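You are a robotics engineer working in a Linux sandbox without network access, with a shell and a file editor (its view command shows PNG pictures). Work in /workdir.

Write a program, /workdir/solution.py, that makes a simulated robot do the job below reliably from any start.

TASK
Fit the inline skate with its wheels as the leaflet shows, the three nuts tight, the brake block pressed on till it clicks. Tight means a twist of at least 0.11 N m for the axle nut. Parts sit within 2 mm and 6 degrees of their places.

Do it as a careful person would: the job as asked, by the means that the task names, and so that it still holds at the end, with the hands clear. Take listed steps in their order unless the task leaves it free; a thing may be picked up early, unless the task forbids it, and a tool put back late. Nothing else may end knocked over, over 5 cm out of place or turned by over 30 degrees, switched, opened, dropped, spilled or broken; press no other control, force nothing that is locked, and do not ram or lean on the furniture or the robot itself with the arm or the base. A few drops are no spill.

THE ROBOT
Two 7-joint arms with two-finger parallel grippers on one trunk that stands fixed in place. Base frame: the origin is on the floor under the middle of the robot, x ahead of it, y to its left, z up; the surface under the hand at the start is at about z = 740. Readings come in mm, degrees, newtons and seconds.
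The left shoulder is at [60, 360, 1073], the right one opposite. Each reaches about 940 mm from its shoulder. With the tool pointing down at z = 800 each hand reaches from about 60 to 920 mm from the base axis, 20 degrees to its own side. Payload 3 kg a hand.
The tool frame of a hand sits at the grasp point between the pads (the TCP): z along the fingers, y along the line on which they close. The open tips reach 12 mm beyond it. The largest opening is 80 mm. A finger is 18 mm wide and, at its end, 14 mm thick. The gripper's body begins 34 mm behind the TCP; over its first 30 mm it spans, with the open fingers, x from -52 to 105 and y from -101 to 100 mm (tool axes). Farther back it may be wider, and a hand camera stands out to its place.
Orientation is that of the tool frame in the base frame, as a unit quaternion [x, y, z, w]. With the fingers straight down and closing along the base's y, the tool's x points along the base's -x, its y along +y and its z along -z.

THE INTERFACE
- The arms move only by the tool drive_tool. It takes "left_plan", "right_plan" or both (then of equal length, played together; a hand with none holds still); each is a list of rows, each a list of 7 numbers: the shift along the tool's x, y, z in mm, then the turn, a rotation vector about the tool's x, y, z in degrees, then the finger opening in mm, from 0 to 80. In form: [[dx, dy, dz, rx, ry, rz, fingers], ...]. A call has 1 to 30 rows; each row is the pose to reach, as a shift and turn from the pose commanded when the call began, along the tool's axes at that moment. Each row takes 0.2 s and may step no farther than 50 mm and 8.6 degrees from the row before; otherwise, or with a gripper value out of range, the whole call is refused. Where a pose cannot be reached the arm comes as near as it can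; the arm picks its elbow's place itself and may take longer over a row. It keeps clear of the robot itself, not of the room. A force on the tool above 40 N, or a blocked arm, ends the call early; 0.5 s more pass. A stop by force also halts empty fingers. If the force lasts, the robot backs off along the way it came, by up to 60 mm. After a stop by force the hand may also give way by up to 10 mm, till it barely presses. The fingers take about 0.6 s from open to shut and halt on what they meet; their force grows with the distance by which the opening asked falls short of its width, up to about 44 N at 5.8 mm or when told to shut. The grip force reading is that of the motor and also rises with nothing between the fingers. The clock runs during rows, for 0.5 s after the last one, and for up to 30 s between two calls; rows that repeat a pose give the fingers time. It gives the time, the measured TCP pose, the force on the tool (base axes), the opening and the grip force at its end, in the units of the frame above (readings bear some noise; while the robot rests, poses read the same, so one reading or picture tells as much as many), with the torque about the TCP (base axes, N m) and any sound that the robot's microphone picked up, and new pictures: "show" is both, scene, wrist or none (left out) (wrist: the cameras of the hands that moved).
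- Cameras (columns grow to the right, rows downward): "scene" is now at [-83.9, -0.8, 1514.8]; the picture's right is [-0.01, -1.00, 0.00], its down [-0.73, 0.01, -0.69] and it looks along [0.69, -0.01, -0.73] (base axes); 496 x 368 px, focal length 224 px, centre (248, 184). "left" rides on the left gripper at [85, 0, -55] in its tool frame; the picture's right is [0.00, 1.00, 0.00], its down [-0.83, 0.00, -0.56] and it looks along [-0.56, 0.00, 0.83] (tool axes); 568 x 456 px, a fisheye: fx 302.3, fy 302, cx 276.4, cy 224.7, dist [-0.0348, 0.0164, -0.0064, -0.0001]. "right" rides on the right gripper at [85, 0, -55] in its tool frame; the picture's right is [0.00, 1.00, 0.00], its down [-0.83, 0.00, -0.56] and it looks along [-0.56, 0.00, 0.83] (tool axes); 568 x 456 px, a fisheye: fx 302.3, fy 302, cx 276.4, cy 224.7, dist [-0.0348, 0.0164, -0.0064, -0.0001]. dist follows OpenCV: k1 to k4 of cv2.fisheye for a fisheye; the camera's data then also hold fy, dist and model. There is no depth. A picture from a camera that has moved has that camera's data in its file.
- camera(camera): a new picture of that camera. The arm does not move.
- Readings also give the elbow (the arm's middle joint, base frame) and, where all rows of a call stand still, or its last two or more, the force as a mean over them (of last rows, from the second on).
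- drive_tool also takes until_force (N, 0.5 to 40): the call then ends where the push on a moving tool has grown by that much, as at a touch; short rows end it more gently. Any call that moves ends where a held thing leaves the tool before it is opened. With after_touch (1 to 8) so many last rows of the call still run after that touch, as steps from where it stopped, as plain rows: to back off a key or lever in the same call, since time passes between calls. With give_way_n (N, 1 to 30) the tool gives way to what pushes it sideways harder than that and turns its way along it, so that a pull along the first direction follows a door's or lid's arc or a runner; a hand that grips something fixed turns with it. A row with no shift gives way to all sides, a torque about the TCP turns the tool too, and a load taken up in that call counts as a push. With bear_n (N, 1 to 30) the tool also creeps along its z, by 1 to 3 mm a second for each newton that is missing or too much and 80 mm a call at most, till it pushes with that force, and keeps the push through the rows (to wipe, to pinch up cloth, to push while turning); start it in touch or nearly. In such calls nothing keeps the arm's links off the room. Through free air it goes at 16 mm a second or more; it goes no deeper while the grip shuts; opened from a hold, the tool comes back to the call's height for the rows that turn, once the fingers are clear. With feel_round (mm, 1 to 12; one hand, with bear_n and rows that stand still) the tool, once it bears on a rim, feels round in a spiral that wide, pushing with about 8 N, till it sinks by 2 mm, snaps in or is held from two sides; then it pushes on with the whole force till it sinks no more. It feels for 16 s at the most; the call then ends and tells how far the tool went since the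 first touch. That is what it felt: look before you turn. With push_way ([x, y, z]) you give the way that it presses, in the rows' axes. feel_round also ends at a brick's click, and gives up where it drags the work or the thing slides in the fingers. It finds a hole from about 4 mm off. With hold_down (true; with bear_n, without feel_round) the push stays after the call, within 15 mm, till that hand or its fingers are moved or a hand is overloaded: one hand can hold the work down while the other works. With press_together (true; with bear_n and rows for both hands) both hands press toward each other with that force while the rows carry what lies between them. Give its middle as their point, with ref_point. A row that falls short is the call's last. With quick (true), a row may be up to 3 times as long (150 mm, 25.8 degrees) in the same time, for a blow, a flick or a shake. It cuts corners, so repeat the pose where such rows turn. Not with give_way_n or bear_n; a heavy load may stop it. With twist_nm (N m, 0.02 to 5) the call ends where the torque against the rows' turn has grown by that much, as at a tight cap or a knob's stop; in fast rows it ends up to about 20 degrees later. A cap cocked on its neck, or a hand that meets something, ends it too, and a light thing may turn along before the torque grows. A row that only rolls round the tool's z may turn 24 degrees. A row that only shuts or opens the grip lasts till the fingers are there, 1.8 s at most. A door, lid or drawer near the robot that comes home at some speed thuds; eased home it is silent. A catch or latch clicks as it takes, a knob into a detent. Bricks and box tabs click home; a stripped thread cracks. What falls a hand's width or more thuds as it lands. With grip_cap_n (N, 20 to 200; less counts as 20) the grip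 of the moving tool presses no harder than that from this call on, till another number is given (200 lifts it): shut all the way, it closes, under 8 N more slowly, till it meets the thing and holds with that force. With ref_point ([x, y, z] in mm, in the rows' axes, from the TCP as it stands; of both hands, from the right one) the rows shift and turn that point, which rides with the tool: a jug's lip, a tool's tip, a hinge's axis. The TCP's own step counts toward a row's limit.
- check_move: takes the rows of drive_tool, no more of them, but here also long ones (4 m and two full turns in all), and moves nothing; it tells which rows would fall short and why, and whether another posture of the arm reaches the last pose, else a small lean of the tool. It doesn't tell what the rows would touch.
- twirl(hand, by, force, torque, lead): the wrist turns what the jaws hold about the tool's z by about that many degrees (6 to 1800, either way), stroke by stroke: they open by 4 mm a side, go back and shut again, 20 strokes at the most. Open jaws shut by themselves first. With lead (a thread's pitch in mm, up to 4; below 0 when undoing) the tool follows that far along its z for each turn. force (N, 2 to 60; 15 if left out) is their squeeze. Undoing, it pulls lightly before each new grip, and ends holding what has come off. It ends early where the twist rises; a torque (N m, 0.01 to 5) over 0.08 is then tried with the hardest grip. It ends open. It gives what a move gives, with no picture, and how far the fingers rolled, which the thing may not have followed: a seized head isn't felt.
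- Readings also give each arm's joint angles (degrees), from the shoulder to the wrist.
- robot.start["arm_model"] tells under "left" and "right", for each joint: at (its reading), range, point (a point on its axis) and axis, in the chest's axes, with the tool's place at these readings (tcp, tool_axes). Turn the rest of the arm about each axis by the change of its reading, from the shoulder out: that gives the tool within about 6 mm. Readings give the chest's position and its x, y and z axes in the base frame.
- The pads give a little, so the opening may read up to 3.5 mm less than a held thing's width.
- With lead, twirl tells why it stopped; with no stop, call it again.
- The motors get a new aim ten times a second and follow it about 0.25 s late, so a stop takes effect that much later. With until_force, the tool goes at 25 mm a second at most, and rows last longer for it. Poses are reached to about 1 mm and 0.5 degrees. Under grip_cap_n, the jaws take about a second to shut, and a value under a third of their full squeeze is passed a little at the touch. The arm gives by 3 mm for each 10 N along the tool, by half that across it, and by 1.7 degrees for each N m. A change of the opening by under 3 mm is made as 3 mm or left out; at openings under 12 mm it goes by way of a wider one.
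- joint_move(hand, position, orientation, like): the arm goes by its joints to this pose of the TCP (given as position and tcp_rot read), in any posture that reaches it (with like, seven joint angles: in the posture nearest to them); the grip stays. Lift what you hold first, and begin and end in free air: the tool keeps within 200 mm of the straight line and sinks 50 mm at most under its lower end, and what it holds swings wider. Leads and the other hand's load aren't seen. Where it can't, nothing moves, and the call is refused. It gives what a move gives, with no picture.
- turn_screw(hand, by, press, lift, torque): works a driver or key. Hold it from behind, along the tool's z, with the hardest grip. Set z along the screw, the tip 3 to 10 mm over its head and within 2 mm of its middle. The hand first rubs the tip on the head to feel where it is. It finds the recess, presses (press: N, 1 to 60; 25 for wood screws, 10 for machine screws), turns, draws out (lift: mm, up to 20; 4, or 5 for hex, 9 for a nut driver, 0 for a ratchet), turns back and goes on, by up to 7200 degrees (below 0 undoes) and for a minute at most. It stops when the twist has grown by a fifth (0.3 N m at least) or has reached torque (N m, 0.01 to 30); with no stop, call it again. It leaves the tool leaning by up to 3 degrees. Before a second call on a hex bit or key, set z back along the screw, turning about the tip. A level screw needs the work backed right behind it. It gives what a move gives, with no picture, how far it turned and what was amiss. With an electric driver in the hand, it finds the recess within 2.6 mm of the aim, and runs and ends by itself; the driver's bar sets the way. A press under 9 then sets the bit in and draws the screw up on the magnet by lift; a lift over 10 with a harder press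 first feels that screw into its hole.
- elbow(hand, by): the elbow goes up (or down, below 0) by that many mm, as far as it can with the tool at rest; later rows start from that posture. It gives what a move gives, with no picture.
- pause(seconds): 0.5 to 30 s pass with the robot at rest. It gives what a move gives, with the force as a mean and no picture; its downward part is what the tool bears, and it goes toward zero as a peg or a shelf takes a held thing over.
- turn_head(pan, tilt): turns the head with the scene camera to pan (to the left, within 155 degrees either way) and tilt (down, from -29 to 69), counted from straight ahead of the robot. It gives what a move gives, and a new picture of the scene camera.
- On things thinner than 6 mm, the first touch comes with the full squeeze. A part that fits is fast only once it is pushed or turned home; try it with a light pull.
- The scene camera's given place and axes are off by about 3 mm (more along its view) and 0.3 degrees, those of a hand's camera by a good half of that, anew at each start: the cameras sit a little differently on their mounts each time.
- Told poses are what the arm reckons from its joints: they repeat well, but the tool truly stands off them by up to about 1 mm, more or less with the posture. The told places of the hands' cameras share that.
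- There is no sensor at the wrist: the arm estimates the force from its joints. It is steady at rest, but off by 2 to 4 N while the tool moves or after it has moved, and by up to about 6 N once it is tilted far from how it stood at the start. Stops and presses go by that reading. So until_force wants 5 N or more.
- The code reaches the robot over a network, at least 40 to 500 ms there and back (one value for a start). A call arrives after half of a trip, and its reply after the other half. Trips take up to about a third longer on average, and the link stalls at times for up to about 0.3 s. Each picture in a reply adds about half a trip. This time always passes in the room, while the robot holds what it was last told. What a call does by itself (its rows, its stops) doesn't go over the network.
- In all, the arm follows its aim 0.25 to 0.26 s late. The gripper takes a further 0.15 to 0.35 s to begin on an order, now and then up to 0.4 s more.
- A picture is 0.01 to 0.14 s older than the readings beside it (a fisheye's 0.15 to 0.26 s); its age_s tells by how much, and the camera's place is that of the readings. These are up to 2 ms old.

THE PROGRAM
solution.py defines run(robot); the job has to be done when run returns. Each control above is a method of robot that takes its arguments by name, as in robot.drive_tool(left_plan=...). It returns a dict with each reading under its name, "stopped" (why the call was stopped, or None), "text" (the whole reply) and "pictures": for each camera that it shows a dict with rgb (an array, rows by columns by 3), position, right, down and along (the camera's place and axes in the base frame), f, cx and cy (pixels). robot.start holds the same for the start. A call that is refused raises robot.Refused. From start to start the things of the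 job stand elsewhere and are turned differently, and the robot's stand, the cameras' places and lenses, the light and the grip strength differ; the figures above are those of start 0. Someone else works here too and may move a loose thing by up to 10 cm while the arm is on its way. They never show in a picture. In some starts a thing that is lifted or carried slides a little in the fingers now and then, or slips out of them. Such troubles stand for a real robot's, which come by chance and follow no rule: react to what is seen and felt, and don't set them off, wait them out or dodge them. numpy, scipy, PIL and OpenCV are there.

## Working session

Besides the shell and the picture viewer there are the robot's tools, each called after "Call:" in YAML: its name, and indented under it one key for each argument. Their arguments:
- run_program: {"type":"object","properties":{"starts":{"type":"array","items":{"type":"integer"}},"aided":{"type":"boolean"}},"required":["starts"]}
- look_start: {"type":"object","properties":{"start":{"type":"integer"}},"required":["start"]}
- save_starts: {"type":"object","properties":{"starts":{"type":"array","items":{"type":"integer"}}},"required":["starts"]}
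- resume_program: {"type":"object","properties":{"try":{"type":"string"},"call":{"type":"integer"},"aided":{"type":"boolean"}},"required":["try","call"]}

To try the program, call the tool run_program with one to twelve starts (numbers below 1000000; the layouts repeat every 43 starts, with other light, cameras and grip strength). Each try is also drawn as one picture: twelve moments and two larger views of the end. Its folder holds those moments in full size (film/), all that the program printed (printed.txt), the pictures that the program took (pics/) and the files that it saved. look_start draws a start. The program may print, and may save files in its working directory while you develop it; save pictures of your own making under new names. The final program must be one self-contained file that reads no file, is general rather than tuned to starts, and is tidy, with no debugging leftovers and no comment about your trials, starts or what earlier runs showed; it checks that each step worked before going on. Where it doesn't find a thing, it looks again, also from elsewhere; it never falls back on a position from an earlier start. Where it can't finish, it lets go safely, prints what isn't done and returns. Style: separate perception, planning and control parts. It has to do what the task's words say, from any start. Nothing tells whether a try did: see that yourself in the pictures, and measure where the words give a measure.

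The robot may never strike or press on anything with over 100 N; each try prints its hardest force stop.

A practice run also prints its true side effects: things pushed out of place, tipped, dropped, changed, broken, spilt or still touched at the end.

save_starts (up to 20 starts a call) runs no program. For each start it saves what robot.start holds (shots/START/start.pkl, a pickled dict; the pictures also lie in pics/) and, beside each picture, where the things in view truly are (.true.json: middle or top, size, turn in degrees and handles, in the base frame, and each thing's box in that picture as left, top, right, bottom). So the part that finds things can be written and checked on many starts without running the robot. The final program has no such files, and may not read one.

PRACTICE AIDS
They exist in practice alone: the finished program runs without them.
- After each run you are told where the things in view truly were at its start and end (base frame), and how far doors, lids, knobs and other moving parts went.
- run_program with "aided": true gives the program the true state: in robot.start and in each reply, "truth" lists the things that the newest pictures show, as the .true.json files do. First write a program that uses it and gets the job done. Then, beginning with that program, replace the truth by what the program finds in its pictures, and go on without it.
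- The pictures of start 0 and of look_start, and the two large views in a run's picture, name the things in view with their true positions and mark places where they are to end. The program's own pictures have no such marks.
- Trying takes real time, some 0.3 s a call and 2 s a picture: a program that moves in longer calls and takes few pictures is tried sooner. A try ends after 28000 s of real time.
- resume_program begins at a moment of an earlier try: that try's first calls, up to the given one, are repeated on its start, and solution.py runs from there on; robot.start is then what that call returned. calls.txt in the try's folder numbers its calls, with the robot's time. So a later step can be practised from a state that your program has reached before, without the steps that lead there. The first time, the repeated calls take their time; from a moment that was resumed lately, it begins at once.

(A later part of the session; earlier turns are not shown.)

View /tmp/m.png

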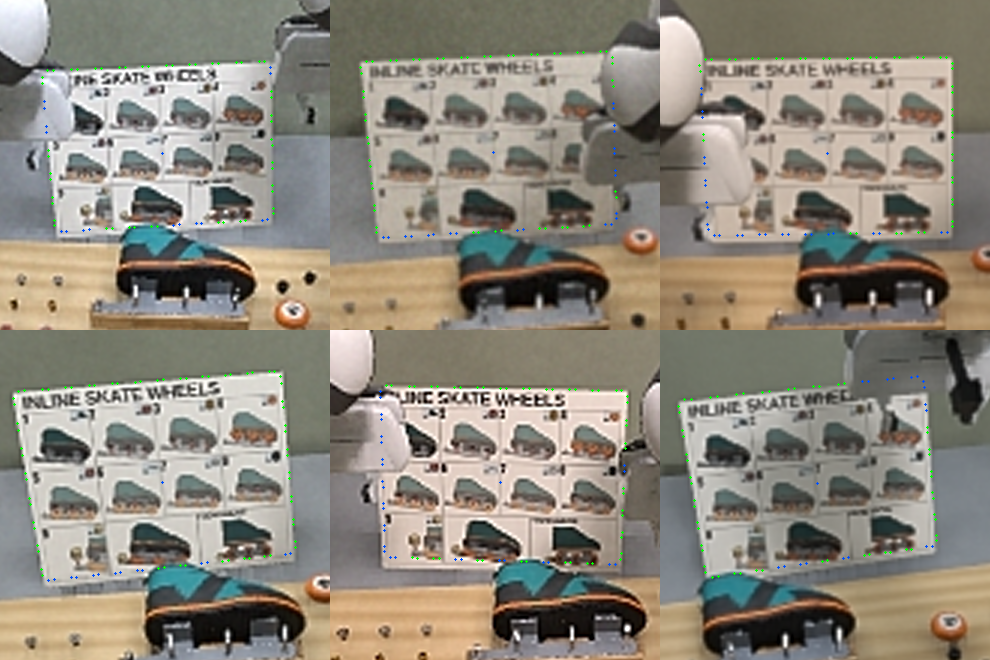

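```bash
cd /workdir && wc -l src/*.py && cat src/a_head.py src/b_model.py src/c_view.py
```

```text
  113 src/a_head.py
  146 src/b_model.py
  251 src/c_view.py
   34 src/d_cal.py
  145 src/e_detect.py
  313 src/f_plan.py
  162 src/g_control.py
  455 src/h_job.py
 1619 total
"""Fits an inline skate with its bearings, spacers, wheels, plate, washers, nuts and brake block.

Lengths are in mm, angles in degrees and forces in N. The file has five parts: the model of the
kit and of the robot, perception, planning, control, and the job that ties them together.
"""
from copy import copy
from dataclasses import dataclass, field, replace
from functools import cached_property
from itertools import product
from typing import Callable

import cv2
import numpy as np
from scipy import ndimage
from scipy.optimize import least_squares
from scipy.spatial.transform import Rotation

# ---------------------------------------------------------------------------------------------
# Geometry
# ---------------------------------------------------------------------------------------------

UP = np.array([0.0, 0.0, 1.0])


def vec(x=0.0, y=0.0, z=0.0):
    return np.array([x, y, z], float)


def at_height(point, z):
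    return vec(point[0], point[1], z)


def apart(a, b):
    """The distance between two points as seen from above."""
    return float(np.hypot(a[0] - b[0], a[1] - b[1]))


def turn(axis, angle):
    return Rotation.from_euler(axis, angle, degrees=True)


def facing_down(yaw=0.0, pitch=0.0):
    """A tool orientation: fingers down, turned by yaw, their tips swung ahead by pitch."""
    return turn('z', yaw) * turn('y', 180.0 - pitch)


def heading_of(rotation):
    """The yaw of a tool orientation, counted within the range that the wrist can turn through."""
    across = rotation.apply(vec(y=1.0))
    return float((np.degrees(np.arctan2(-across[0], across[1])) + 120.0) % 360.0 - 120.0)


def circle(radius, z, count):
    angle = np.arange(count) * 2 * np.pi / count
    return np.column_stack([radius * np.cos(angle), radius * np.sin(angle), np.full(count, z)])


def grid(area, cell, z=0.0):
    xs, ys = np.arange(area[0], area[1], cell), np.arange(area[2], area[3], cell)
    return np.stack(np.meshgrid(xs, ys, [z], indexing='ij'), axis=-1)[:, :, 0]


@dataclass(frozen=True, eq=False)
class Pose:
    position: np.ndarray
    rotation: Rotation = field(default_factory=Rotation.identity)

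    def to_world(self, points):
        return np.asarray(points, float) @ self.rotation.as_matrix().T + self.position

    def to_local(self, points):
        return (np.asarray(points, float) - self.position) @ self.rotation.as_matrix()

    def shifted(self, shift):
        return Pose(self.position + shift, self.rotation)

    def raised_to(self, z):
        return Pose(at_height(self.position, z), self.rotation)

    def compose(self, inner):
        return Pose(self.to_world(inner.position), self.rotation * inner.rotation)

    def relative(self, other):
        return Pose(self.to_local(other.position), self.rotation.inv() * other.rotation)

    def is_near(self, other, distance, angle):
        step = self.relative(other)
        return np.linalg.norm(step.position) < distance and np.degrees(step.rotation.magnitude()) < angle

    @property
    def axis(self):
        return self.rotation.apply(UP)

    @property
    def tilt(self):
        return float(np.degrees(np.arccos(np.clip(self.axis[2], -1.0, 1.0))))

    @property
    def yaw(self):
        ahead = self.rotation.apply(vec(1.0))
        return float(np.degrees(np.arctan2(ahead[1], ahead[0])))


def between(start, goal, step, angle):
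    """Tool poses from just after start up to goal, at most one step and one angle apart."""
    headings = [heading_of(pose.rotation) for pose in (start, goal)]
    first, last = (turn('z', -heading) * pose.rotation for heading, pose in zip(headings, (start, goal)))
    swing = (last * first.inv()).as_rotvec(degrees=True)
    shift, spin = goal.position - start.position, headings[1] - headings[0]
    count = int(np.ceil(max(np.linalg.norm(shift) / step, (abs(spin) + np.linalg.norm(swing)) / angle, 1)))
    return [Pose(start.position + share * shift,
                 turn('z', headings[0] + share * spin) * Rotation.from_rotvec(share * swing, degrees=True) * first)
            for share in np.arange(1, count + 1) / count]


# ---------------------------------------------------------------------------------------------
# Model of the robot, in the axes of a hand's tool
# ---------------------------------------------------------------------------------------------

SIDES = {'left': 1.0, 'right': -1.0}
SHOULDER = vec(60.0, 360.0, 1073.0)
WRIST_BACK, WRIST_OFFSET, ARM_LENGTH = 207.0, 88.0, 719.4
WRIST_MIDDLE = -45.0                    # the middle of the last joint's range
TIP, FINGER_HALF_WIDTH = 12.0, 9.0
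WIDEST = 80.0
PITCH_RANGE = (-50.0, 32.0)             # how far a hand can lean with its fingertips on a surface
# Cross-sections of a finger: z, half its width, and from where to where it lies outside the pad.
FINGER_SECTIONS = ((TIP, 8.0, (0.7, 12.0)), (5.0, 9.0, (0.7, 15.0)), (-6.0, 9.0, (0.7, 18.0)),
                   (-7.0, 9.0, (5.0, 19.0)), (-20.0, 11.0, (10.0, 27.0)), (-34.0, 12.0, (16.0, 36.0)))
HAND_BODY = np.vstack([
    [(x, y, z) for x, z in ((-25, -50), (-17, -34), (-6, -34), (6, -34), (17, -34), (25, -50))
     for y in range(-100, 101, 10)],
    [(x, y, z) for x, z in ((-52, -45), (-41, -45), (-30, -45), (36, -56), (47, -56), (58, -56), (70, -56),
                            (78, -52), (87, -48), (96, -58), (105, -68)) for y in range(-30, 31, 10)],
    circle(60.0, -120.0, 12), circle(60.0, -200.0, 12)])
CAMERA_MOUNT = Pose(vec(85.0, 0.0, -55.0), turn('y', -34.19) * turn('z', 90.0))
LENS_RADIUS, PALM_ROW, PALM_BEND = 300, 422, 0.0007     # the part of a picture that shows the room


# ---------------------------------------------------------------------------------------------
# Model of the kit. Its frame lies on the board under the middle of the plate, x toward the boot.
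# ---------------------------------------------------------------------------------------------

@dataclass(frozen=True, eq=False)
class Shape:
    """The edges of a part, about its own z axis."""
    rings: tuple = ()       # (radius, z) or (radius, z, x, y): circles that show as edges
    drums: tuple = ()       # (radius, bottom, top): cylinders whose flanks show as edges
    covers: tuple = ()      # (radius, bottom, top): cylinders that only hide what is behind them
    lines: tuple = ()       # (start, end): straight edges

    def raised(self, by):
        return Shape(tuple((radius, z + by, *rest) for radius, z, *rest in self.rings),
                     tuple((radius, bottom + by, top + by) for radius, bottom, top in self.drums),
                     tuple((radius, bottom + by, top + by) for radius, bottom, top in self.covers),
                     tuple((start + by * UP, end + by * UP) for start, end in self.lines))

    def __add__(self, other):
        return Shape(self.rings + other.rings, self.drums + other.drums,
                     self.covers + other.covers, self.lines + other.lines)


def on_both_faces(height, *radii):
    return tuple((radius, z) for radius in radii for z in (-height / 2, height / 2))


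@dataclass(frozen=True, eq=False)
class Kind:
    """A kind of part. Its frame lies in its middle."""
    name: str
    count: int
    shape: Shape
    width: float
    height: float
    grip: float             # how far above its middle the tool holds it
    colour: Callable        # of redness, yellowness and brightness: how well a pixel matches
    patch: tuple            # the radii between which that colour shows from above
    length: float = 0.0     # by how much it is longer than wide
    has_top: bool = False   # whether it matters which way up it is

    @property
    def is_flat(self):
        return self.height < 5


BEARING = Kind('bearing', 6, Shape(on_both_faces(7, 6.2, 9.45) + ((11, -3.5), (4.5, 3.5)), ((11, -3.5, 3.5),)),
               width=22, height=7, grip=9.5, patch=(6, 9.5),
               colour=lambda red, yellow, light: (red - yellow / 1.9 > 0.09) & (yellow < 0.05))
SPACER = Kind('spacer', 3, Shape(on_both_faces(10, 6.4, 4.1), ((6.4, -5, 5),)),
              width=13, height=10, grip=8.5, patch=(0, 6.5),
              colour=lambda red, yellow, light: (yellow - 1.9 * red > 0.15) & (yellow > 0.12))
WHEEL = Kind('wheel', 3, Shape(on_both_faces(23, 17.7, 11), covers=((17.7, -11.5, 11.5), (28, -6, 6))),
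             width=60, height=23, grip=5.5, patch=(19, 29),
             colour=lambda red, yellow, light: (red > 0.2) & (yellow > 0.12))
HOLE_RADIUS, HOLES = 3.4, [vec(0, y, 2) for y in (-80, 0, 80)]
PLATE = Kind('plate', 1, Shape(tuple((HOLE_RADIUS, z, x, y) for x, y, z in HOLES),
                               lines=tuple((vec(x, -80, 2), vec(x, 80, 2)) for x in (-16, 16))),
             width=32, height=4, grip=9.3, patch=(0, 15), length=162,
             colour=lambda red, yellow, light: (red < -0.09) & (yellow < -0.17))
WASHER = Kind('washer', 3, Shape(on_both_faces(2, 9, 3.6), ((9, -1, 1),)),
              width=18, height=2, grip=9.5, patch=(4, 9),
              colour=lambda red, yellow, light: (red < -0.05) & (yellow < -0.11) & (light > -0.9))
NUT = Kind('nut', 3, Shape(((10.5, 8), (10.5, -3.3), (3.3, 8), (8, -8), (3.5, -8)), ((10.5, -3.3, 8), (8, -8, -3.3))),
           width=21.5, height=16, grip=10, patch=(0, 10), has_top=True,
           colour=lambda red, yellow, light: (red < -0.08) * (yellow < -0.15) * np.clip(-light, 0, 1))
BLOCK = Kind('brake block', 1, Shape(((17, 11), (17, -12.5), (5.5, -12.5)), ((17, -12.5, 11),)),
             width=34, height=25, grip=14, patch=(0, 16), has_top=True,
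             colour=lambda red, yellow, light: (np.abs(red + 0.075) < 0.04) & (yellow - 1.9 * red > 0.03))
WOOD_TINT, WOOD_SPREAD = np.array([0.2, 0.34, 4.9]), np.array([0.11, 0.18, 0.8])

# The axles and the brake stud, from their tips down.
AXLE = Shape(((2.1, 0), (3.9, -20), (3.9, -43.3), (6.9, -45)), ((3, -20, -0.8), (3.9, -43.3, -20)))
AXLE_OVER_PLATE = Shape(((2.3, 0), (3, -1.3)), ((3, -14.5, -1.3),))
STUD = Shape(((4.3, 0), (5, -17)), ((5, -17, -0.8),))
AXLE_TIPS = {'middle axle': vec(101, -10, 81.5), 'toe axle': vec(101, -90, 81.5), 'heel axle': vec(101, 70, 81.5)}
STUD_TIP = vec(97.5, 128, 54.5)
SKATE_LEAN = turn('y', 0.9)


@dataclass(frozen=True, eq=False)
class Step:
    """One step of the leaflet."""
    name: str
    kind: Kind
    seat: float             # where the part's middle ends, from the tip of its axle or stud
    caught: float           # how far its underside must pass that tip for it to be threaded
    press: float = 0.0      # the force that brings it down while it is held
    prod: float = 12.0      # the opening at which the fingertips push it home
    tight: bool = False     # whether it needs that push even if it seems to be down


LOWER_BEARING = Step('lower bearing', BEARING, seat=-39.7, caught=8, tight=True)
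SPACER_STEP = Step('spacer', SPACER, seat=-31.2, caught=15, press=10, prod=10.5)
WHEEL_STEP = Step('wheel', WHEEL, seat=-31.3, caught=30, press=10, prod=24, tight=True)
UPPER_BEARING = Step('upper bearing', BEARING, seat=-22.7, caught=8, tight=True)
PLATE_STEP = Step('plate', PLATE, seat=-16.5, caught=10, press=10)
WASHER_STEP = Step('washer', WASHER, seat=-13.6, caught=8, press=6)
NUT_STEP = Step('nut', NUT, seat=-4.7, caught=4)
BLOCK_STEP = Step('brake block', BLOCK, seat=-3.5, caught=2.5, press=18, prod=0, tight=True)
THREAD_PITCH, THREAD_TURNS = 1.0, 5.4   # a nut runs freely for at least so many turns
TIGHTENING_TORQUE = 0.22                # N m, twice what the task asks

TABLE_HEIGHT, TABLE_FRONT, BOARD_THICKNESS = 740.0, 450.0, 12.0
BOARD = (-45.0, 295.0, -440.0, 440.0)
PEG_ROWS = ((BEARING, 0, 11.5), (BEARING, 60, 11.5), (SPACER, 120, 13.0), (WASHER, 180, 13.0))
PEGGED = [(kind, vec(x, y, z)) for kind, x, z in PEG_ROWS for y in (215, 280, 345)]
PLATE_REST = vec(0, 0, 12.0)
PEGS = [place[:2] for _, place in PEGGED] + [(20, y) for y in (-215, -275, -335)]
# What stands about the parts: x from, x to, y from, y to, height.
SKATE = ((79, 136, -119, 147, 38), (126, 136, -85, 80, 66),         # cradle and frame, then the boot
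         (136, 290, 15, 112, 96), (136, 255, -35, 15, 96), (136, 228, -75, -35, 92),
         (136, 205, -112, -75, 88), (136, 178, -132, -112, 72))
RAILS = ((-22, 22, -52, -38, 12), (-22, 22, 38, 52, 12))
BASKET = ((170, 480, 452, 640, 115),)
# The leaflet leans behind the board. Its frame lies in the middle of its foot, z up along its face.
LEAFLET_WIDTH, LEAFLET_LENGTH = 420.0, 297.0
LEAFLET_CORNERS = [vec(0, y * LEAFLET_WIDTH / 2, z * LEAFLET_LENGTH) for y, z in ((-1, 0), (1, 0), (1, 1), (-1, 1))]
LEAFLET = Shape(lines=tuple(zip(LEAFLET_CORNERS, np.roll(LEAFLET_CORNERS, 1, axis=0))))
LEAFLET_STAND, LEAFLET_PLAY = Pose(vec(345, 0, -BOARD_THICKNESS), turn('y', 25.0)), 140.0


# ---------------------------------------------------------------------------------------------
# Perception
# ---------------------------------------------------------------------------------------------

EDGE_FLOOR = 2.0            # grey levels a pixel: weaker gradients count as grain
RUN_PIXELS = 7.0            # the length of one run of an outline
CLEAR_SUPPORT, FAINT_SUPPORT = 0.55, 0.36
LEVEL = 4.0                 # a part that leans by less counts as level
SEARCH_AREA = (-100, 420, -520, 520)


class View:
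    """One picture of a hand's camera, with the pose and the opening that the hand had."""

    def __init__(self, picture, tool, opening, mount):
        self.picture, self.tool, self.opening = picture, tool, opening
        self.camera = tool.compose(mount)
        self.focal = np.array([picture['f'], picture['fy']])
        self.centre = np.array([picture['cx'], picture['cy']])
        self.rgb = picture['rgb'].astype(np.float32)

    def remounted(self, mount):
        """The same picture, for a camera that sits on the hand as given."""
        view = copy(self)
        view.camera = self.tool.compose(mount)
        return view

    def carried_to(self, tool):
        """The same picture, as it would show a held part with the hand at another pose."""
        view = copy(self)
        view.tool, view.camera = tool, tool.compose(self.tool.relative(self.camera))
        return view

    def project(self, points):
        local = self.camera.to_local(points)
        across = np.maximum(np.hypot(local[..., 0], local[..., 1]), 1e-9)
        angle = np.arctan2(across, local[..., 2])
        k1, k2, k3, k4 = self.picture['dist']
        square = angle * angle
        radius = angle * (1 + square * (k1 + square * (k2 + square * (k3 + square * k4))))
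        return self.centre + self.focal * local[..., :2] * (radius / across)[..., None]

    @staticmethod
    def sample(image, pixels):
        """The values of an image at pixel places of any array shape."""
        flat = pixels.reshape(-1, 2).astype(np.float32)
        count = len(flat)
        padded = np.pad(flat, ((0, -count % 1024 + 1024), (0, 0))).reshape(-1, 1024, 2)
        values = cv2.remap(image, padded, None, cv2.INTER_LINEAR)
        return values.reshape(padded.shape[0] * 1024, -1)[:count].reshape(
            pixels.shape[:-1] + image.shape[2:])

    def sees(self, points):
        """Which points fall in the picture, clear of the hand itself."""
        return self.sample(self.open_sight, self.project(points)) > 0.99

    @cached_property
    def open_sight(self):
        rows, columns = self.rgb.shape[:2]
        mask = np.zeros((rows, columns), np.uint8)
        cv2.circle(mask, tuple(int(v) for v in self.centre), LENS_RADIUS, 1, -1)
        palm = PALM_ROW - PALM_BEND * (np.arange(columns) - self.centre[0]) ** 2
        mask[np.arange(rows)[:, None] > palm] = mask[:3] = mask[:, :3] = mask[:, -3:] = 0
        for side in (-1, 1):
            corners = [self.project(self.tool.to_world(
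                [(x, side * (self.opening / 2 + y), z) for x in (-half, half) for y in span]))
                for z, half, span in FINGER_SECTIONS]
            for lower, upper in zip(corners, corners[1:]):
                hull = cv2.convexHull(np.vstack([lower, upper]).round().astype(np.int32))
                cv2.fillConvexPoly(mask, hull, 0)
        return cv2.erode(mask, np.ones((3, 3), np.uint8)).astype(np.float32)

    @cached_property
    def slopes(self):
        """The gradients of brightness and of two colour differences, by their local strength."""
        red, green, blue = cv2.split(cv2.GaussianBlur(self.rgb, (0, 0), 0.7))
        channels = cv2.merge([(red + 2 * green + blue) / 4, 1.5 * (red - green), green - blue])
        along_u = cv2.Sobel(channels, cv2.CV_32F, 1, 0) / 8
        along_v = cv2.Sobel(channels, cv2.CV_32F, 0, 1) / 8
        energy = cv2.GaussianBlur((along_u ** 2 + along_v ** 2).sum(axis=2), (0, 0), 3.0)
        scale = 1 / np.sqrt(energy + EDGE_FLOOR ** 2)[..., None]
        return along_u * scale, along_v * scale

    @cached_property
    def tints(self):
        """Redness, yellowness and brightness of each pixel, as logarithms against the bare board."""
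        smooth = cv2.GaussianBlur(self.rgb, (0, 0), 0.7)
        red, green, blue = np.log(smooth + 6).transpose(2, 0, 1)
        tints = np.dstack([red - green, green - blue, green])
        exposed = (smooth[..., 0] < 247) | (smooth[..., 1] < 175)
        below = at_height(self.tool.position, TABLE_HEIGHT) + grid((-150, 150, -150, 150), 6.0)
        pixels = self.project(below[self.sees(below) & (below[..., 0] > TABLE_FRONT)])
        samples = self.sample(np.where(exposed[..., None], tints, 0.0), pixels)
        wood = samples[(np.abs(samples - WOOD_TINT) < WOOD_SPREAD).all(axis=1)]
        reference = np.median(wood, axis=0) if len(wood) > 60 else WOOD_TINT
        return np.where(exposed[..., None], tints - reference, 0.0).astype(np.float32)

    def colour_match(self, kind):
        return kind.colour(*self.tints.transpose(2, 0, 1)).astype(np.float32)

    def edge_strength(self, pixels, normals):
        """How strongly runs of pixels (last but one axis) lie on an edge with these normals."""
        along_u, along_v = (self.sample(slope, pixels) for slope in self.slopes)
        across = along_u * normals[..., :1] + along_v * normals[..., 1:]
        return np.linalg.norm(across.mean(axis=-2), axis=-1)


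class HeadView(View):
    """One picture of the head's camera."""

    def __init__(self, picture):
        axes = np.column_stack([picture['right'], picture['down'], picture['along']])
        camera = Pose(np.array(picture['position'], float), Rotation.from_matrix(axes))
        super().__init__({'fy': picture['f'], **picture}, camera, 0.0, Pose(vec()))
        self.open_sight = np.ones(self.rgb.shape[:2], np.float32)

    def project(self, points):
        local = self.camera.to_local(points)
        return self.centre + self.focal * local[..., :2] / local[..., 2:]


def hidden_by_drums(points, eye, drums):
    """Which points are hidden from the eye by the drums of a shape, all in the shape's frame."""
    way = eye - points
    rise = np.where(np.abs(way[..., 2]) < 1e-6, 1e-6, way[..., 2])
    nearest = -(points[..., :2] * way[..., :2]).sum(-1) / ((way[..., :2] ** 2).sum(-1) + 1e-9)
    hidden = np.zeros(points.shape[:-1], bool)
    for radius, bottom, top in drums:
        ends = np.sort([(z - points[..., 2]) / rise for z in (bottom + 0.1, top - 0.1)], axis=0)
        first, last = np.maximum(ends[0], 0.0), np.minimum(ends[1], 1.0)
        closest = points + way * np.clip(nearest, first, np.maximum(first, last))[..., None]
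        hidden |= (first < last) & (np.hypot(closest[..., 0], closest[..., 1]) < radius - 0.1)
    return hidden


def outline(shape, eye, run):
    """The edges of a shape that show from the eye, cut into runs of four points."""
    bearing = np.arctan2(eye[1], eye[0])
    curves = []
    for radius, z, *offset in shape.rings:
        count = 4 * int(np.clip(2 * np.pi * radius / run, 8, 40))
        angle = bearing + (np.arange(count) + 0.5) * 2 * np.pi / count
        ring = np.column_stack([radius * np.cos(angle), radius * np.sin(angle), np.full(count, z)])
        curves.append(ring + vec(*offset))
    lines = list(shape.lines)
    for radius, bottom, top in shape.drums:
        if top - bottom > 3 and np.hypot(*eye[:2]) > 2 * radius:
            for side in (-1, 1):
                angle = bearing + side * np.arccos(radius / np.hypot(*eye[:2]))
                foot = radius * vec(np.cos(angle), np.sin(angle))
                lines.append((foot + UP * (bottom + 0.5), foot + UP * (top - 0.5)))
    for start, end in np.array(lines, float):
        way = (end - start) / np.linalg.norm(end - start)
        seen = np.linalg.norm(np.cross(end - start, eye - start)) / np.linalg.norm(eye - start)
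        count = 4 * int(np.clip(round(seen / run), 1, 24))
        curves.append(np.linspace(start + 0.2 * way, end - 0.2 * way, count))
    runs = np.vstack(curves).reshape(-1, 4, 3)
    return runs[~hidden_by_drums(runs, eye, shape.drums + shape.covers).any(axis=1)]


class Trace:
    """The outline that a shape would have in one view."""

    def __init__(self, view, shape, pose):
        eye = pose.to_local(view.camera.position)
        runs = outline(shape, eye, RUN_PIXELS * np.linalg.norm(eye) / view.focal[0])
        self.view = view
        self.runs = runs[view.sees(pose.to_world(runs)).all(axis=1)]
        tangents = np.gradient(view.project(pose.to_world(self.runs)), axis=1)
        normals = np.stack([-tangents[..., 1], tangents[..., 0]], axis=-1)
        self.normals = normals / (np.linalg.norm(normals, axis=-1, keepdims=True) + 1e-9)

    def pixels(self, pose):
        return self.view.project(pose.to_world(self.runs))

    def scores(self, pose, shifts):
        """The summed edge strength for each shift of the pose."""
        pixels = self.view.project(pose.to_world(self.runs) + shifts[:, None, None])
        return self.view.edge_strength(pixels, self.normals).sum(axis=1)

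    def offsets(self, pose):
        """For each run: how many pixels beside it the nearest edge lies, and how clear that is."""
        steps = np.arange(-2.5, 2.6, 0.5)
        pixels = self.pixels(pose) + steps[:, None, None, None] * self.normals
        profile = self.view.edge_strength(pixels, self.normals)
        before, middle, after = profile[:-2], profile[1:-1], profile[2:]
        peaks = np.where((middle > before) & (middle >= after), middle, 0.0)
        best = np.argmax(peaks * np.exp(-steps[1:-1, None] ** 2 / 6), axis=0), np.arange(len(self.runs))
        bend = np.minimum(before[best] - 2 * middle[best] + after[best], -1e-6)
        between = np.clip((before[best] - after[best]) / (2 * bend), -0.5, 0.5)
        return steps[1:-1][best[0]] + 0.5 * between, np.clip((peaks[best] - 0.25) / 0.5, 0.0, 1.0)


@dataclass(frozen=True)
class Fit:
    """A pose found in pictures."""
    pose: Pose
    support: float = 0.0    # the share of the outline that lies on edges
    runs: int = 0           # how many runs of outline were in sight


def nudged(pose, change):
    """A pose shifted along, and then turned about, the base's axes."""
    return Pose(pose.position + change[:3], Rotation.from_rotvec(change[3:], degrees=True) * pose.rotation)


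def best_shift(views, shape, pose, reach, rise=0.0):
    """The pose within reach sideways and within rise in height whose outline meets most edges."""
    traces = [Trace(view, shape, pose) for view in views]
    step = max(0.5, 1.6 * min(np.linalg.norm(view.camera.position - pose.position) / view.focal[0]
                              for view in views))
    level, upright = (np.arange(-round(span / step), round(span / step) + 1) * step for span in (reach, rise))
    shifts = np.stack(np.meshgrid(level, level, upright), axis=-1).reshape(-1, 3)
    shifts = shifts[np.hypot(shifts[:, 0], shifts[:, 1]) <= reach + step / 2]
    scores = sum(trace.scores(pose, shifts) for trace in traces)
    return pose.shifted(shifts[np.argmax(scores)])


def refine(views, shape, pose, freedom):
    """Draws a shape's outline onto the nearest edges in all views.

    freedom tells how far the pose may well be off: three shifts and three turns.
    """
    freedom = np.maximum(np.array(freedom, float), 1e-6)
    change = np.zeros(6)
    for width in (1.2, 0.8, 0.6, 0.6):
        current = nudged(pose, change)
        traces = [trace for trace in (Trace(view, shape, current) for view in views) if len(trace.runs)]
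        if not traces:
            return Fit(pose)
        offsets, clarity = (np.concatenate(values) for values in zip(*(t.offsets(current) for t in traces)))
        slopes = np.column_stack([np.concatenate([
            ((t.pixels(nudged(pose, change + 0.1 * unit)) - t.pixels(current)) * t.normals).sum(-1).mean(-1)
            for t in traces]) / 0.1 for unit in np.eye(6)])
        step = np.zeros(6)
        for _ in range(4):
            misses = offsets - slopes @ step
            weights = clarity / (1 + (misses / width) ** 2) ** 2
            normal = slopes.T @ (slopes * weights[:, None]) + np.diag(freedom ** -2)
            step = np.linalg.solve(normal, slopes.T @ (weights * offsets) - change / freedom ** 2)
        change += step
    support = np.sum(clarity * np.exp(-(misses / 0.9) ** 2)) / max(len(misses), 12)
    return Fit(nudged(pose, change), float(support), len(misses))


def locate(views, shape, guess, reach, rise=0.0, tilt=0.0, spin=0.0):
    """Finds a shape near a guess of its pose."""
    start = best_shift(views, shape, guess, reach, rise)
    return refine(views, shape, start, (3.0, 3.0, min(rise, 3.0), tilt, tilt, spin))
```

```bash
cd /workdir && cat src/d_cal.py src/e_detect.py
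```

```text
def calibrate(views, shape, marks, guess):
    """Finds how the camera sits on the hand, from a level pattern seen with the hand turned various ways.

    The marks are the pattern's places in its own frame, and the guess of that frame must have
    the right height. Returns the camera's mount and the pattern's pose, or None.
    """
    def unpack(values):
        return nudged(CAMERA_MOUNT, values[:6]), nudged(guess, np.insert(values[6:], 3, (0.0, 0.0)))

    def misses(values):
        mount, pattern = unpack(values)
        errors = [view.remounted(mount).project(pattern.to_world(mark)) - pixel
                  for view, mark, pixel in sightings]
        return np.append(np.ravel(errors) / 0.4, values / (3, 3, 3, 0.2, 0.2, 0.2, 9, 9, 0.25, 3))

    values = np.zeros(10)
    for reach in (9.0, 2.5):
        mount, pattern = unpack(values)
        sightings = []
        for view in views:
            mounted = view.remounted(mount)
            for mark in marks:
                place = pattern.to_world(mark)
                if np.linalg.norm(place - mounted.camera.position) < 240:
                    fit = locate([mounted], shape, Pose(place), reach)
                    if fit.support > 0.3:
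                        sightings.append((view, mark, mounted.project(fit.pose.position)))
        if len(sightings) < 7:
            return None
        result = least_squares(misses, values, loss='soft_l1')
        values = result.x
    return unpack(values) if np.median(np.abs(result.fun[:-10])) < 1.5 else None


@dataclass(frozen=True, eq=False)
class Thing:
    """A part that still lies about."""
    kind: Kind
    pose: Pose


def colour_response(views, kind, points, cell):
    """How much each point of a grid looks like a patch of a kind's colour, and at which turn of the patch."""
    inner, outer = kind.patch
    span = cell * int((outer + 12 + kind.length / 2) / cell)
    offsets = grid((-span, span + 1, -span, span + 1), cell)
    best, turns = np.zeros(points.shape[:2]), np.zeros(points.shape[:2])
    for view in views:
        way = view.camera.position - points
        seen = view.sees(points) & (way[..., 2] > 0.55 * np.linalg.norm(way, axis=-1))
        match = seen * view.sample(view.colour_match(kind), view.project(points))
        for angle in range(-90, 90, 6) if kind.length else (0,):
            x, y, _ = Pose(vec(), turn('z', angle)).to_local(offsets).transpose(2, 0, 1)
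            radius = np.hypot(x, np.maximum(np.abs(y) - kind.length / 2, 0))
            patch, border = (inner <= radius) & (radius <= outer), np.abs(radius - outer - 8) <= 3
            inside, *beside = (cv2.filter2D(match, -1, mask / mask.sum()) for mask in [patch] + [
                border & half for half in (x > 0, x < 0, y > 0, y < 0)])
            response = inside - np.max(beside, axis=0)
            turns = np.where(response > best, angle, turns)
            best = np.maximum(best, response)
    return best, turns


def colour_share(views, kind, pose):
    """How much of a part at this pose has the colour of its kind."""
    points = pose.to_world(np.vstack([circle(np.mean(kind.patch), 0.0, 12) + vec(y=y * kind.length) for y in (-0.3, 0.3)]))
    shares = [view.sample(view.colour_match(kind), view.project(points))[view.sees(points)] for view in views]
    return np.concatenate(shares + [[0.0]]).mean()


def find_kit(view):
    """The kit's frame, from the pattern of the six red bearings in one view, or None."""
    marks = np.array([place for kind, place in PEGGED if kind is BEARING])
    middle, board, cell = marks.mean(axis=0), TABLE_HEIGHT + BOARD_THICKNESS, 1.5
    points = at_height(view.camera.position, board) + grid((-300, 400, -350, 350), cell, middle[2] + 3.5)
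    response, _ = colour_response([view], BEARING, points, cell)
    response = np.minimum(ndimage.maximum_filter(response, 3), 0.5) + 0.2 * response
    best, frame = 0.0, None
    for yaw in range(-40, 41, 2):
        shifts = np.round(turn('z', yaw).apply(marks - middle)[:, :2] / cell).astype(int)
        score = np.mean([np.roll(response, -shift, axis=(0, 1)) for shift in shifts], axis=0)
        if score.max() > best:
            best = score.max()
            found = points[np.unravel_index(score.argmax(), score.shape)]
            frame = Pose(at_height(found - turn('z', yaw).apply(middle), board), turn('z', yaw))
    if frame is None:
        return None

    def supports(place):
        return np.array([locate([view], kind.shape, Pose(place.to_world(mark)), 3.0).support for kind, mark in PEGGED])

    one_peg_off = [frame.shifted(frame.rotation.apply(vec(x, y))) for x, y in ((60, 0), (-60, 0), (0, 65), (0, -65))]
    seen = supports(frame)
    is_best = all(seen.sum() > supports(other).sum() for other in one_peg_off)
    return frame if is_best and np.sum(seen[:len(marks)] > 0.3) >= 5 else None


def find_leaflet(view, kit):
    """The leaflet's frame in a picture of the head's camera, or None."""
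    stand = kit.compose(LEAFLET_STAND)
    best = max((locate([view], LEAFLET, Pose(stand.position, turn('z', yaw) * stand.rotation), LEAFLET_PLAY, spin=2.0)
                for yaw in range(-9, 10, 3)), key=lambda fit: fit.support)
    return best.pose if best.support > 0.45 else None


def block_is_reversed(views, pose):
    """Whether the dark hole of the brake block shows at the other end than this pose would have it."""
    evidence = 0.0
    for view, end in product(views, (-1, 1)):
        middle, face = (pose.to_world(circle(radius, end * BLOCK.height / 2, 12)) for radius in (2.0, 10.0))
        way = view.camera.position - middle[0]
        if end * way @ pose.axis > 0.4 * np.linalg.norm(way) and view.sees(middle).all():
            dark, light = (np.median(view.sample(view.rgb, view.project(ring))) + 6 for ring in (middle, face))
            evidence += end * (np.log(light / dark) - 0.45)
    return evidence > 0


def recognise(views, kind, guess, reach, rise):
    """Finds a part near a guess, whichever way it lies. It has to show in every view."""
    def tried(rotation, slack, limit=np.inf):
        fit = locate(views, kind.shape, Pose(guess.position, rotation), min(reach, limit), rise, slack, slack)
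        if fit.pose.tilt > 90 and not kind.has_top:
            fit = replace(fit, pose=Pose(fit.pose.position, fit.pose.rotation * turn('x', 180)))
        return fit

    def merit(fit):
        leans = LEVEL < fit.pose.tilt < 180 - LEVEL
        return (fit.support - 0.3 - 0.06 * leans) * fit.runs

    fits = [tried(turn('z', guess.yaw) if kind.length else Rotation.identity(), 3.0 if kind.length else 0.0)]
    if kind.has_top:
        fits.append(tried(turn('x', 180), 0.0))
    if not kind.length:
        fits.append(tried(guess.rotation, 8.0))
        if max(fit.support for fit in fits) < CLEAR_SUPPORT and colour_share(views[-1:], kind, guess) > 0.2:
            leans = (15, 30) + (() if kind.is_flat else (90,)) + ((150,) if kind.has_top else ())
            fits += [tried(turn('z', way) * turn('y', lean), 8.0, 5.0) for lean in leans for way in range(0, 360, 30)]
    best = max(fits, key=merit)
    if kind is BLOCK and block_is_reversed(views, best.pose):
        best = replace(best, pose=Pose(best.pose.position, best.pose.rotation * turn('x', 180)))
    if best.pose.tilt < LEVEL:
        level = Pose(best.pose.position, turn('z', best.pose.yaw))
        best = refine(views, kind.shape, level, (1, 1, 1, 0, 0, 1.0 if kind.length else 0))
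    single = [refine([view], kind.shape, best.pose, (0.5, 0.5, 0.5, 0, 0, 0)) for view in views]
    return best if all(fit.support > 0.2 or fit.runs < 12 for fit in single) else Fit(best.pose)


def measure_post(views, post, reach):
    """Corrects the place of a post's tip if the views bear it out. Returns their support."""
    fit = locate(views, post.shape(), post.tip, reach, 1.5, 0.3)
    if fit.support > 0.3:
        post.tip = Pose(fit.pose.position, post.tip.rotation)
    return fit.support


def detect(views, kind, site, wanted):
    """Up to so many parts of a kind, not yet known to the site, that the views show."""
    cell = 3.0 if kind.length else 1.5
    places = grid(SEARCH_AREA, cell, kind.height / 2 + 3)
    places[..., 2] += site.floor_under(places)
    response, turns = colour_response(views, kind, site.kit.to_world(places), cell)
    response[~site.may_hold_parts(places)] = 0
    peaks = (response == ndimage.maximum_filter(response, int(1.2 * kind.width / cell))) & (response > 0.2)
    fits = []
    for index in sorted(zip(*np.nonzero(peaks)), key=lambda index: -response[index])[:wanted + 3]:
        guess = site.kit.compose(Pose(places[index] - 3 * UP, turn('z', turns[index])))
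        near = sorted((view for view in views if view.sees(guess.position[None])[0]),
                      key=lambda view: apart(view.camera.position, guess.position))[:3]
        if len(near) < 2 or any(apart(guess.position, fit.pose.position) < 0.7 * kind.width for fit in fits):
            continue
        fit = recognise(near, kind, guess, 7.0, 9.0)
        gap = site.height_over_floor(fit.pose.to_world(body_points(kind)))
        if fit.support > FAINT_SUPPORT and -6 < gap < 14 and colour_share(near, kind, fit.pose) > 0.3:
            fits.append(replace(fit, pose=fit.pose.shifted(-gap * UP)) if gap < 6 else fit)
        if sum(fit.support > CLEAR_SUPPORT for fit in fits) == wanted:
            break
    return [Thing(kind, fit.pose) for fit in sorted(fits, key=lambda fit: -fit.support)[:wanted]]
```

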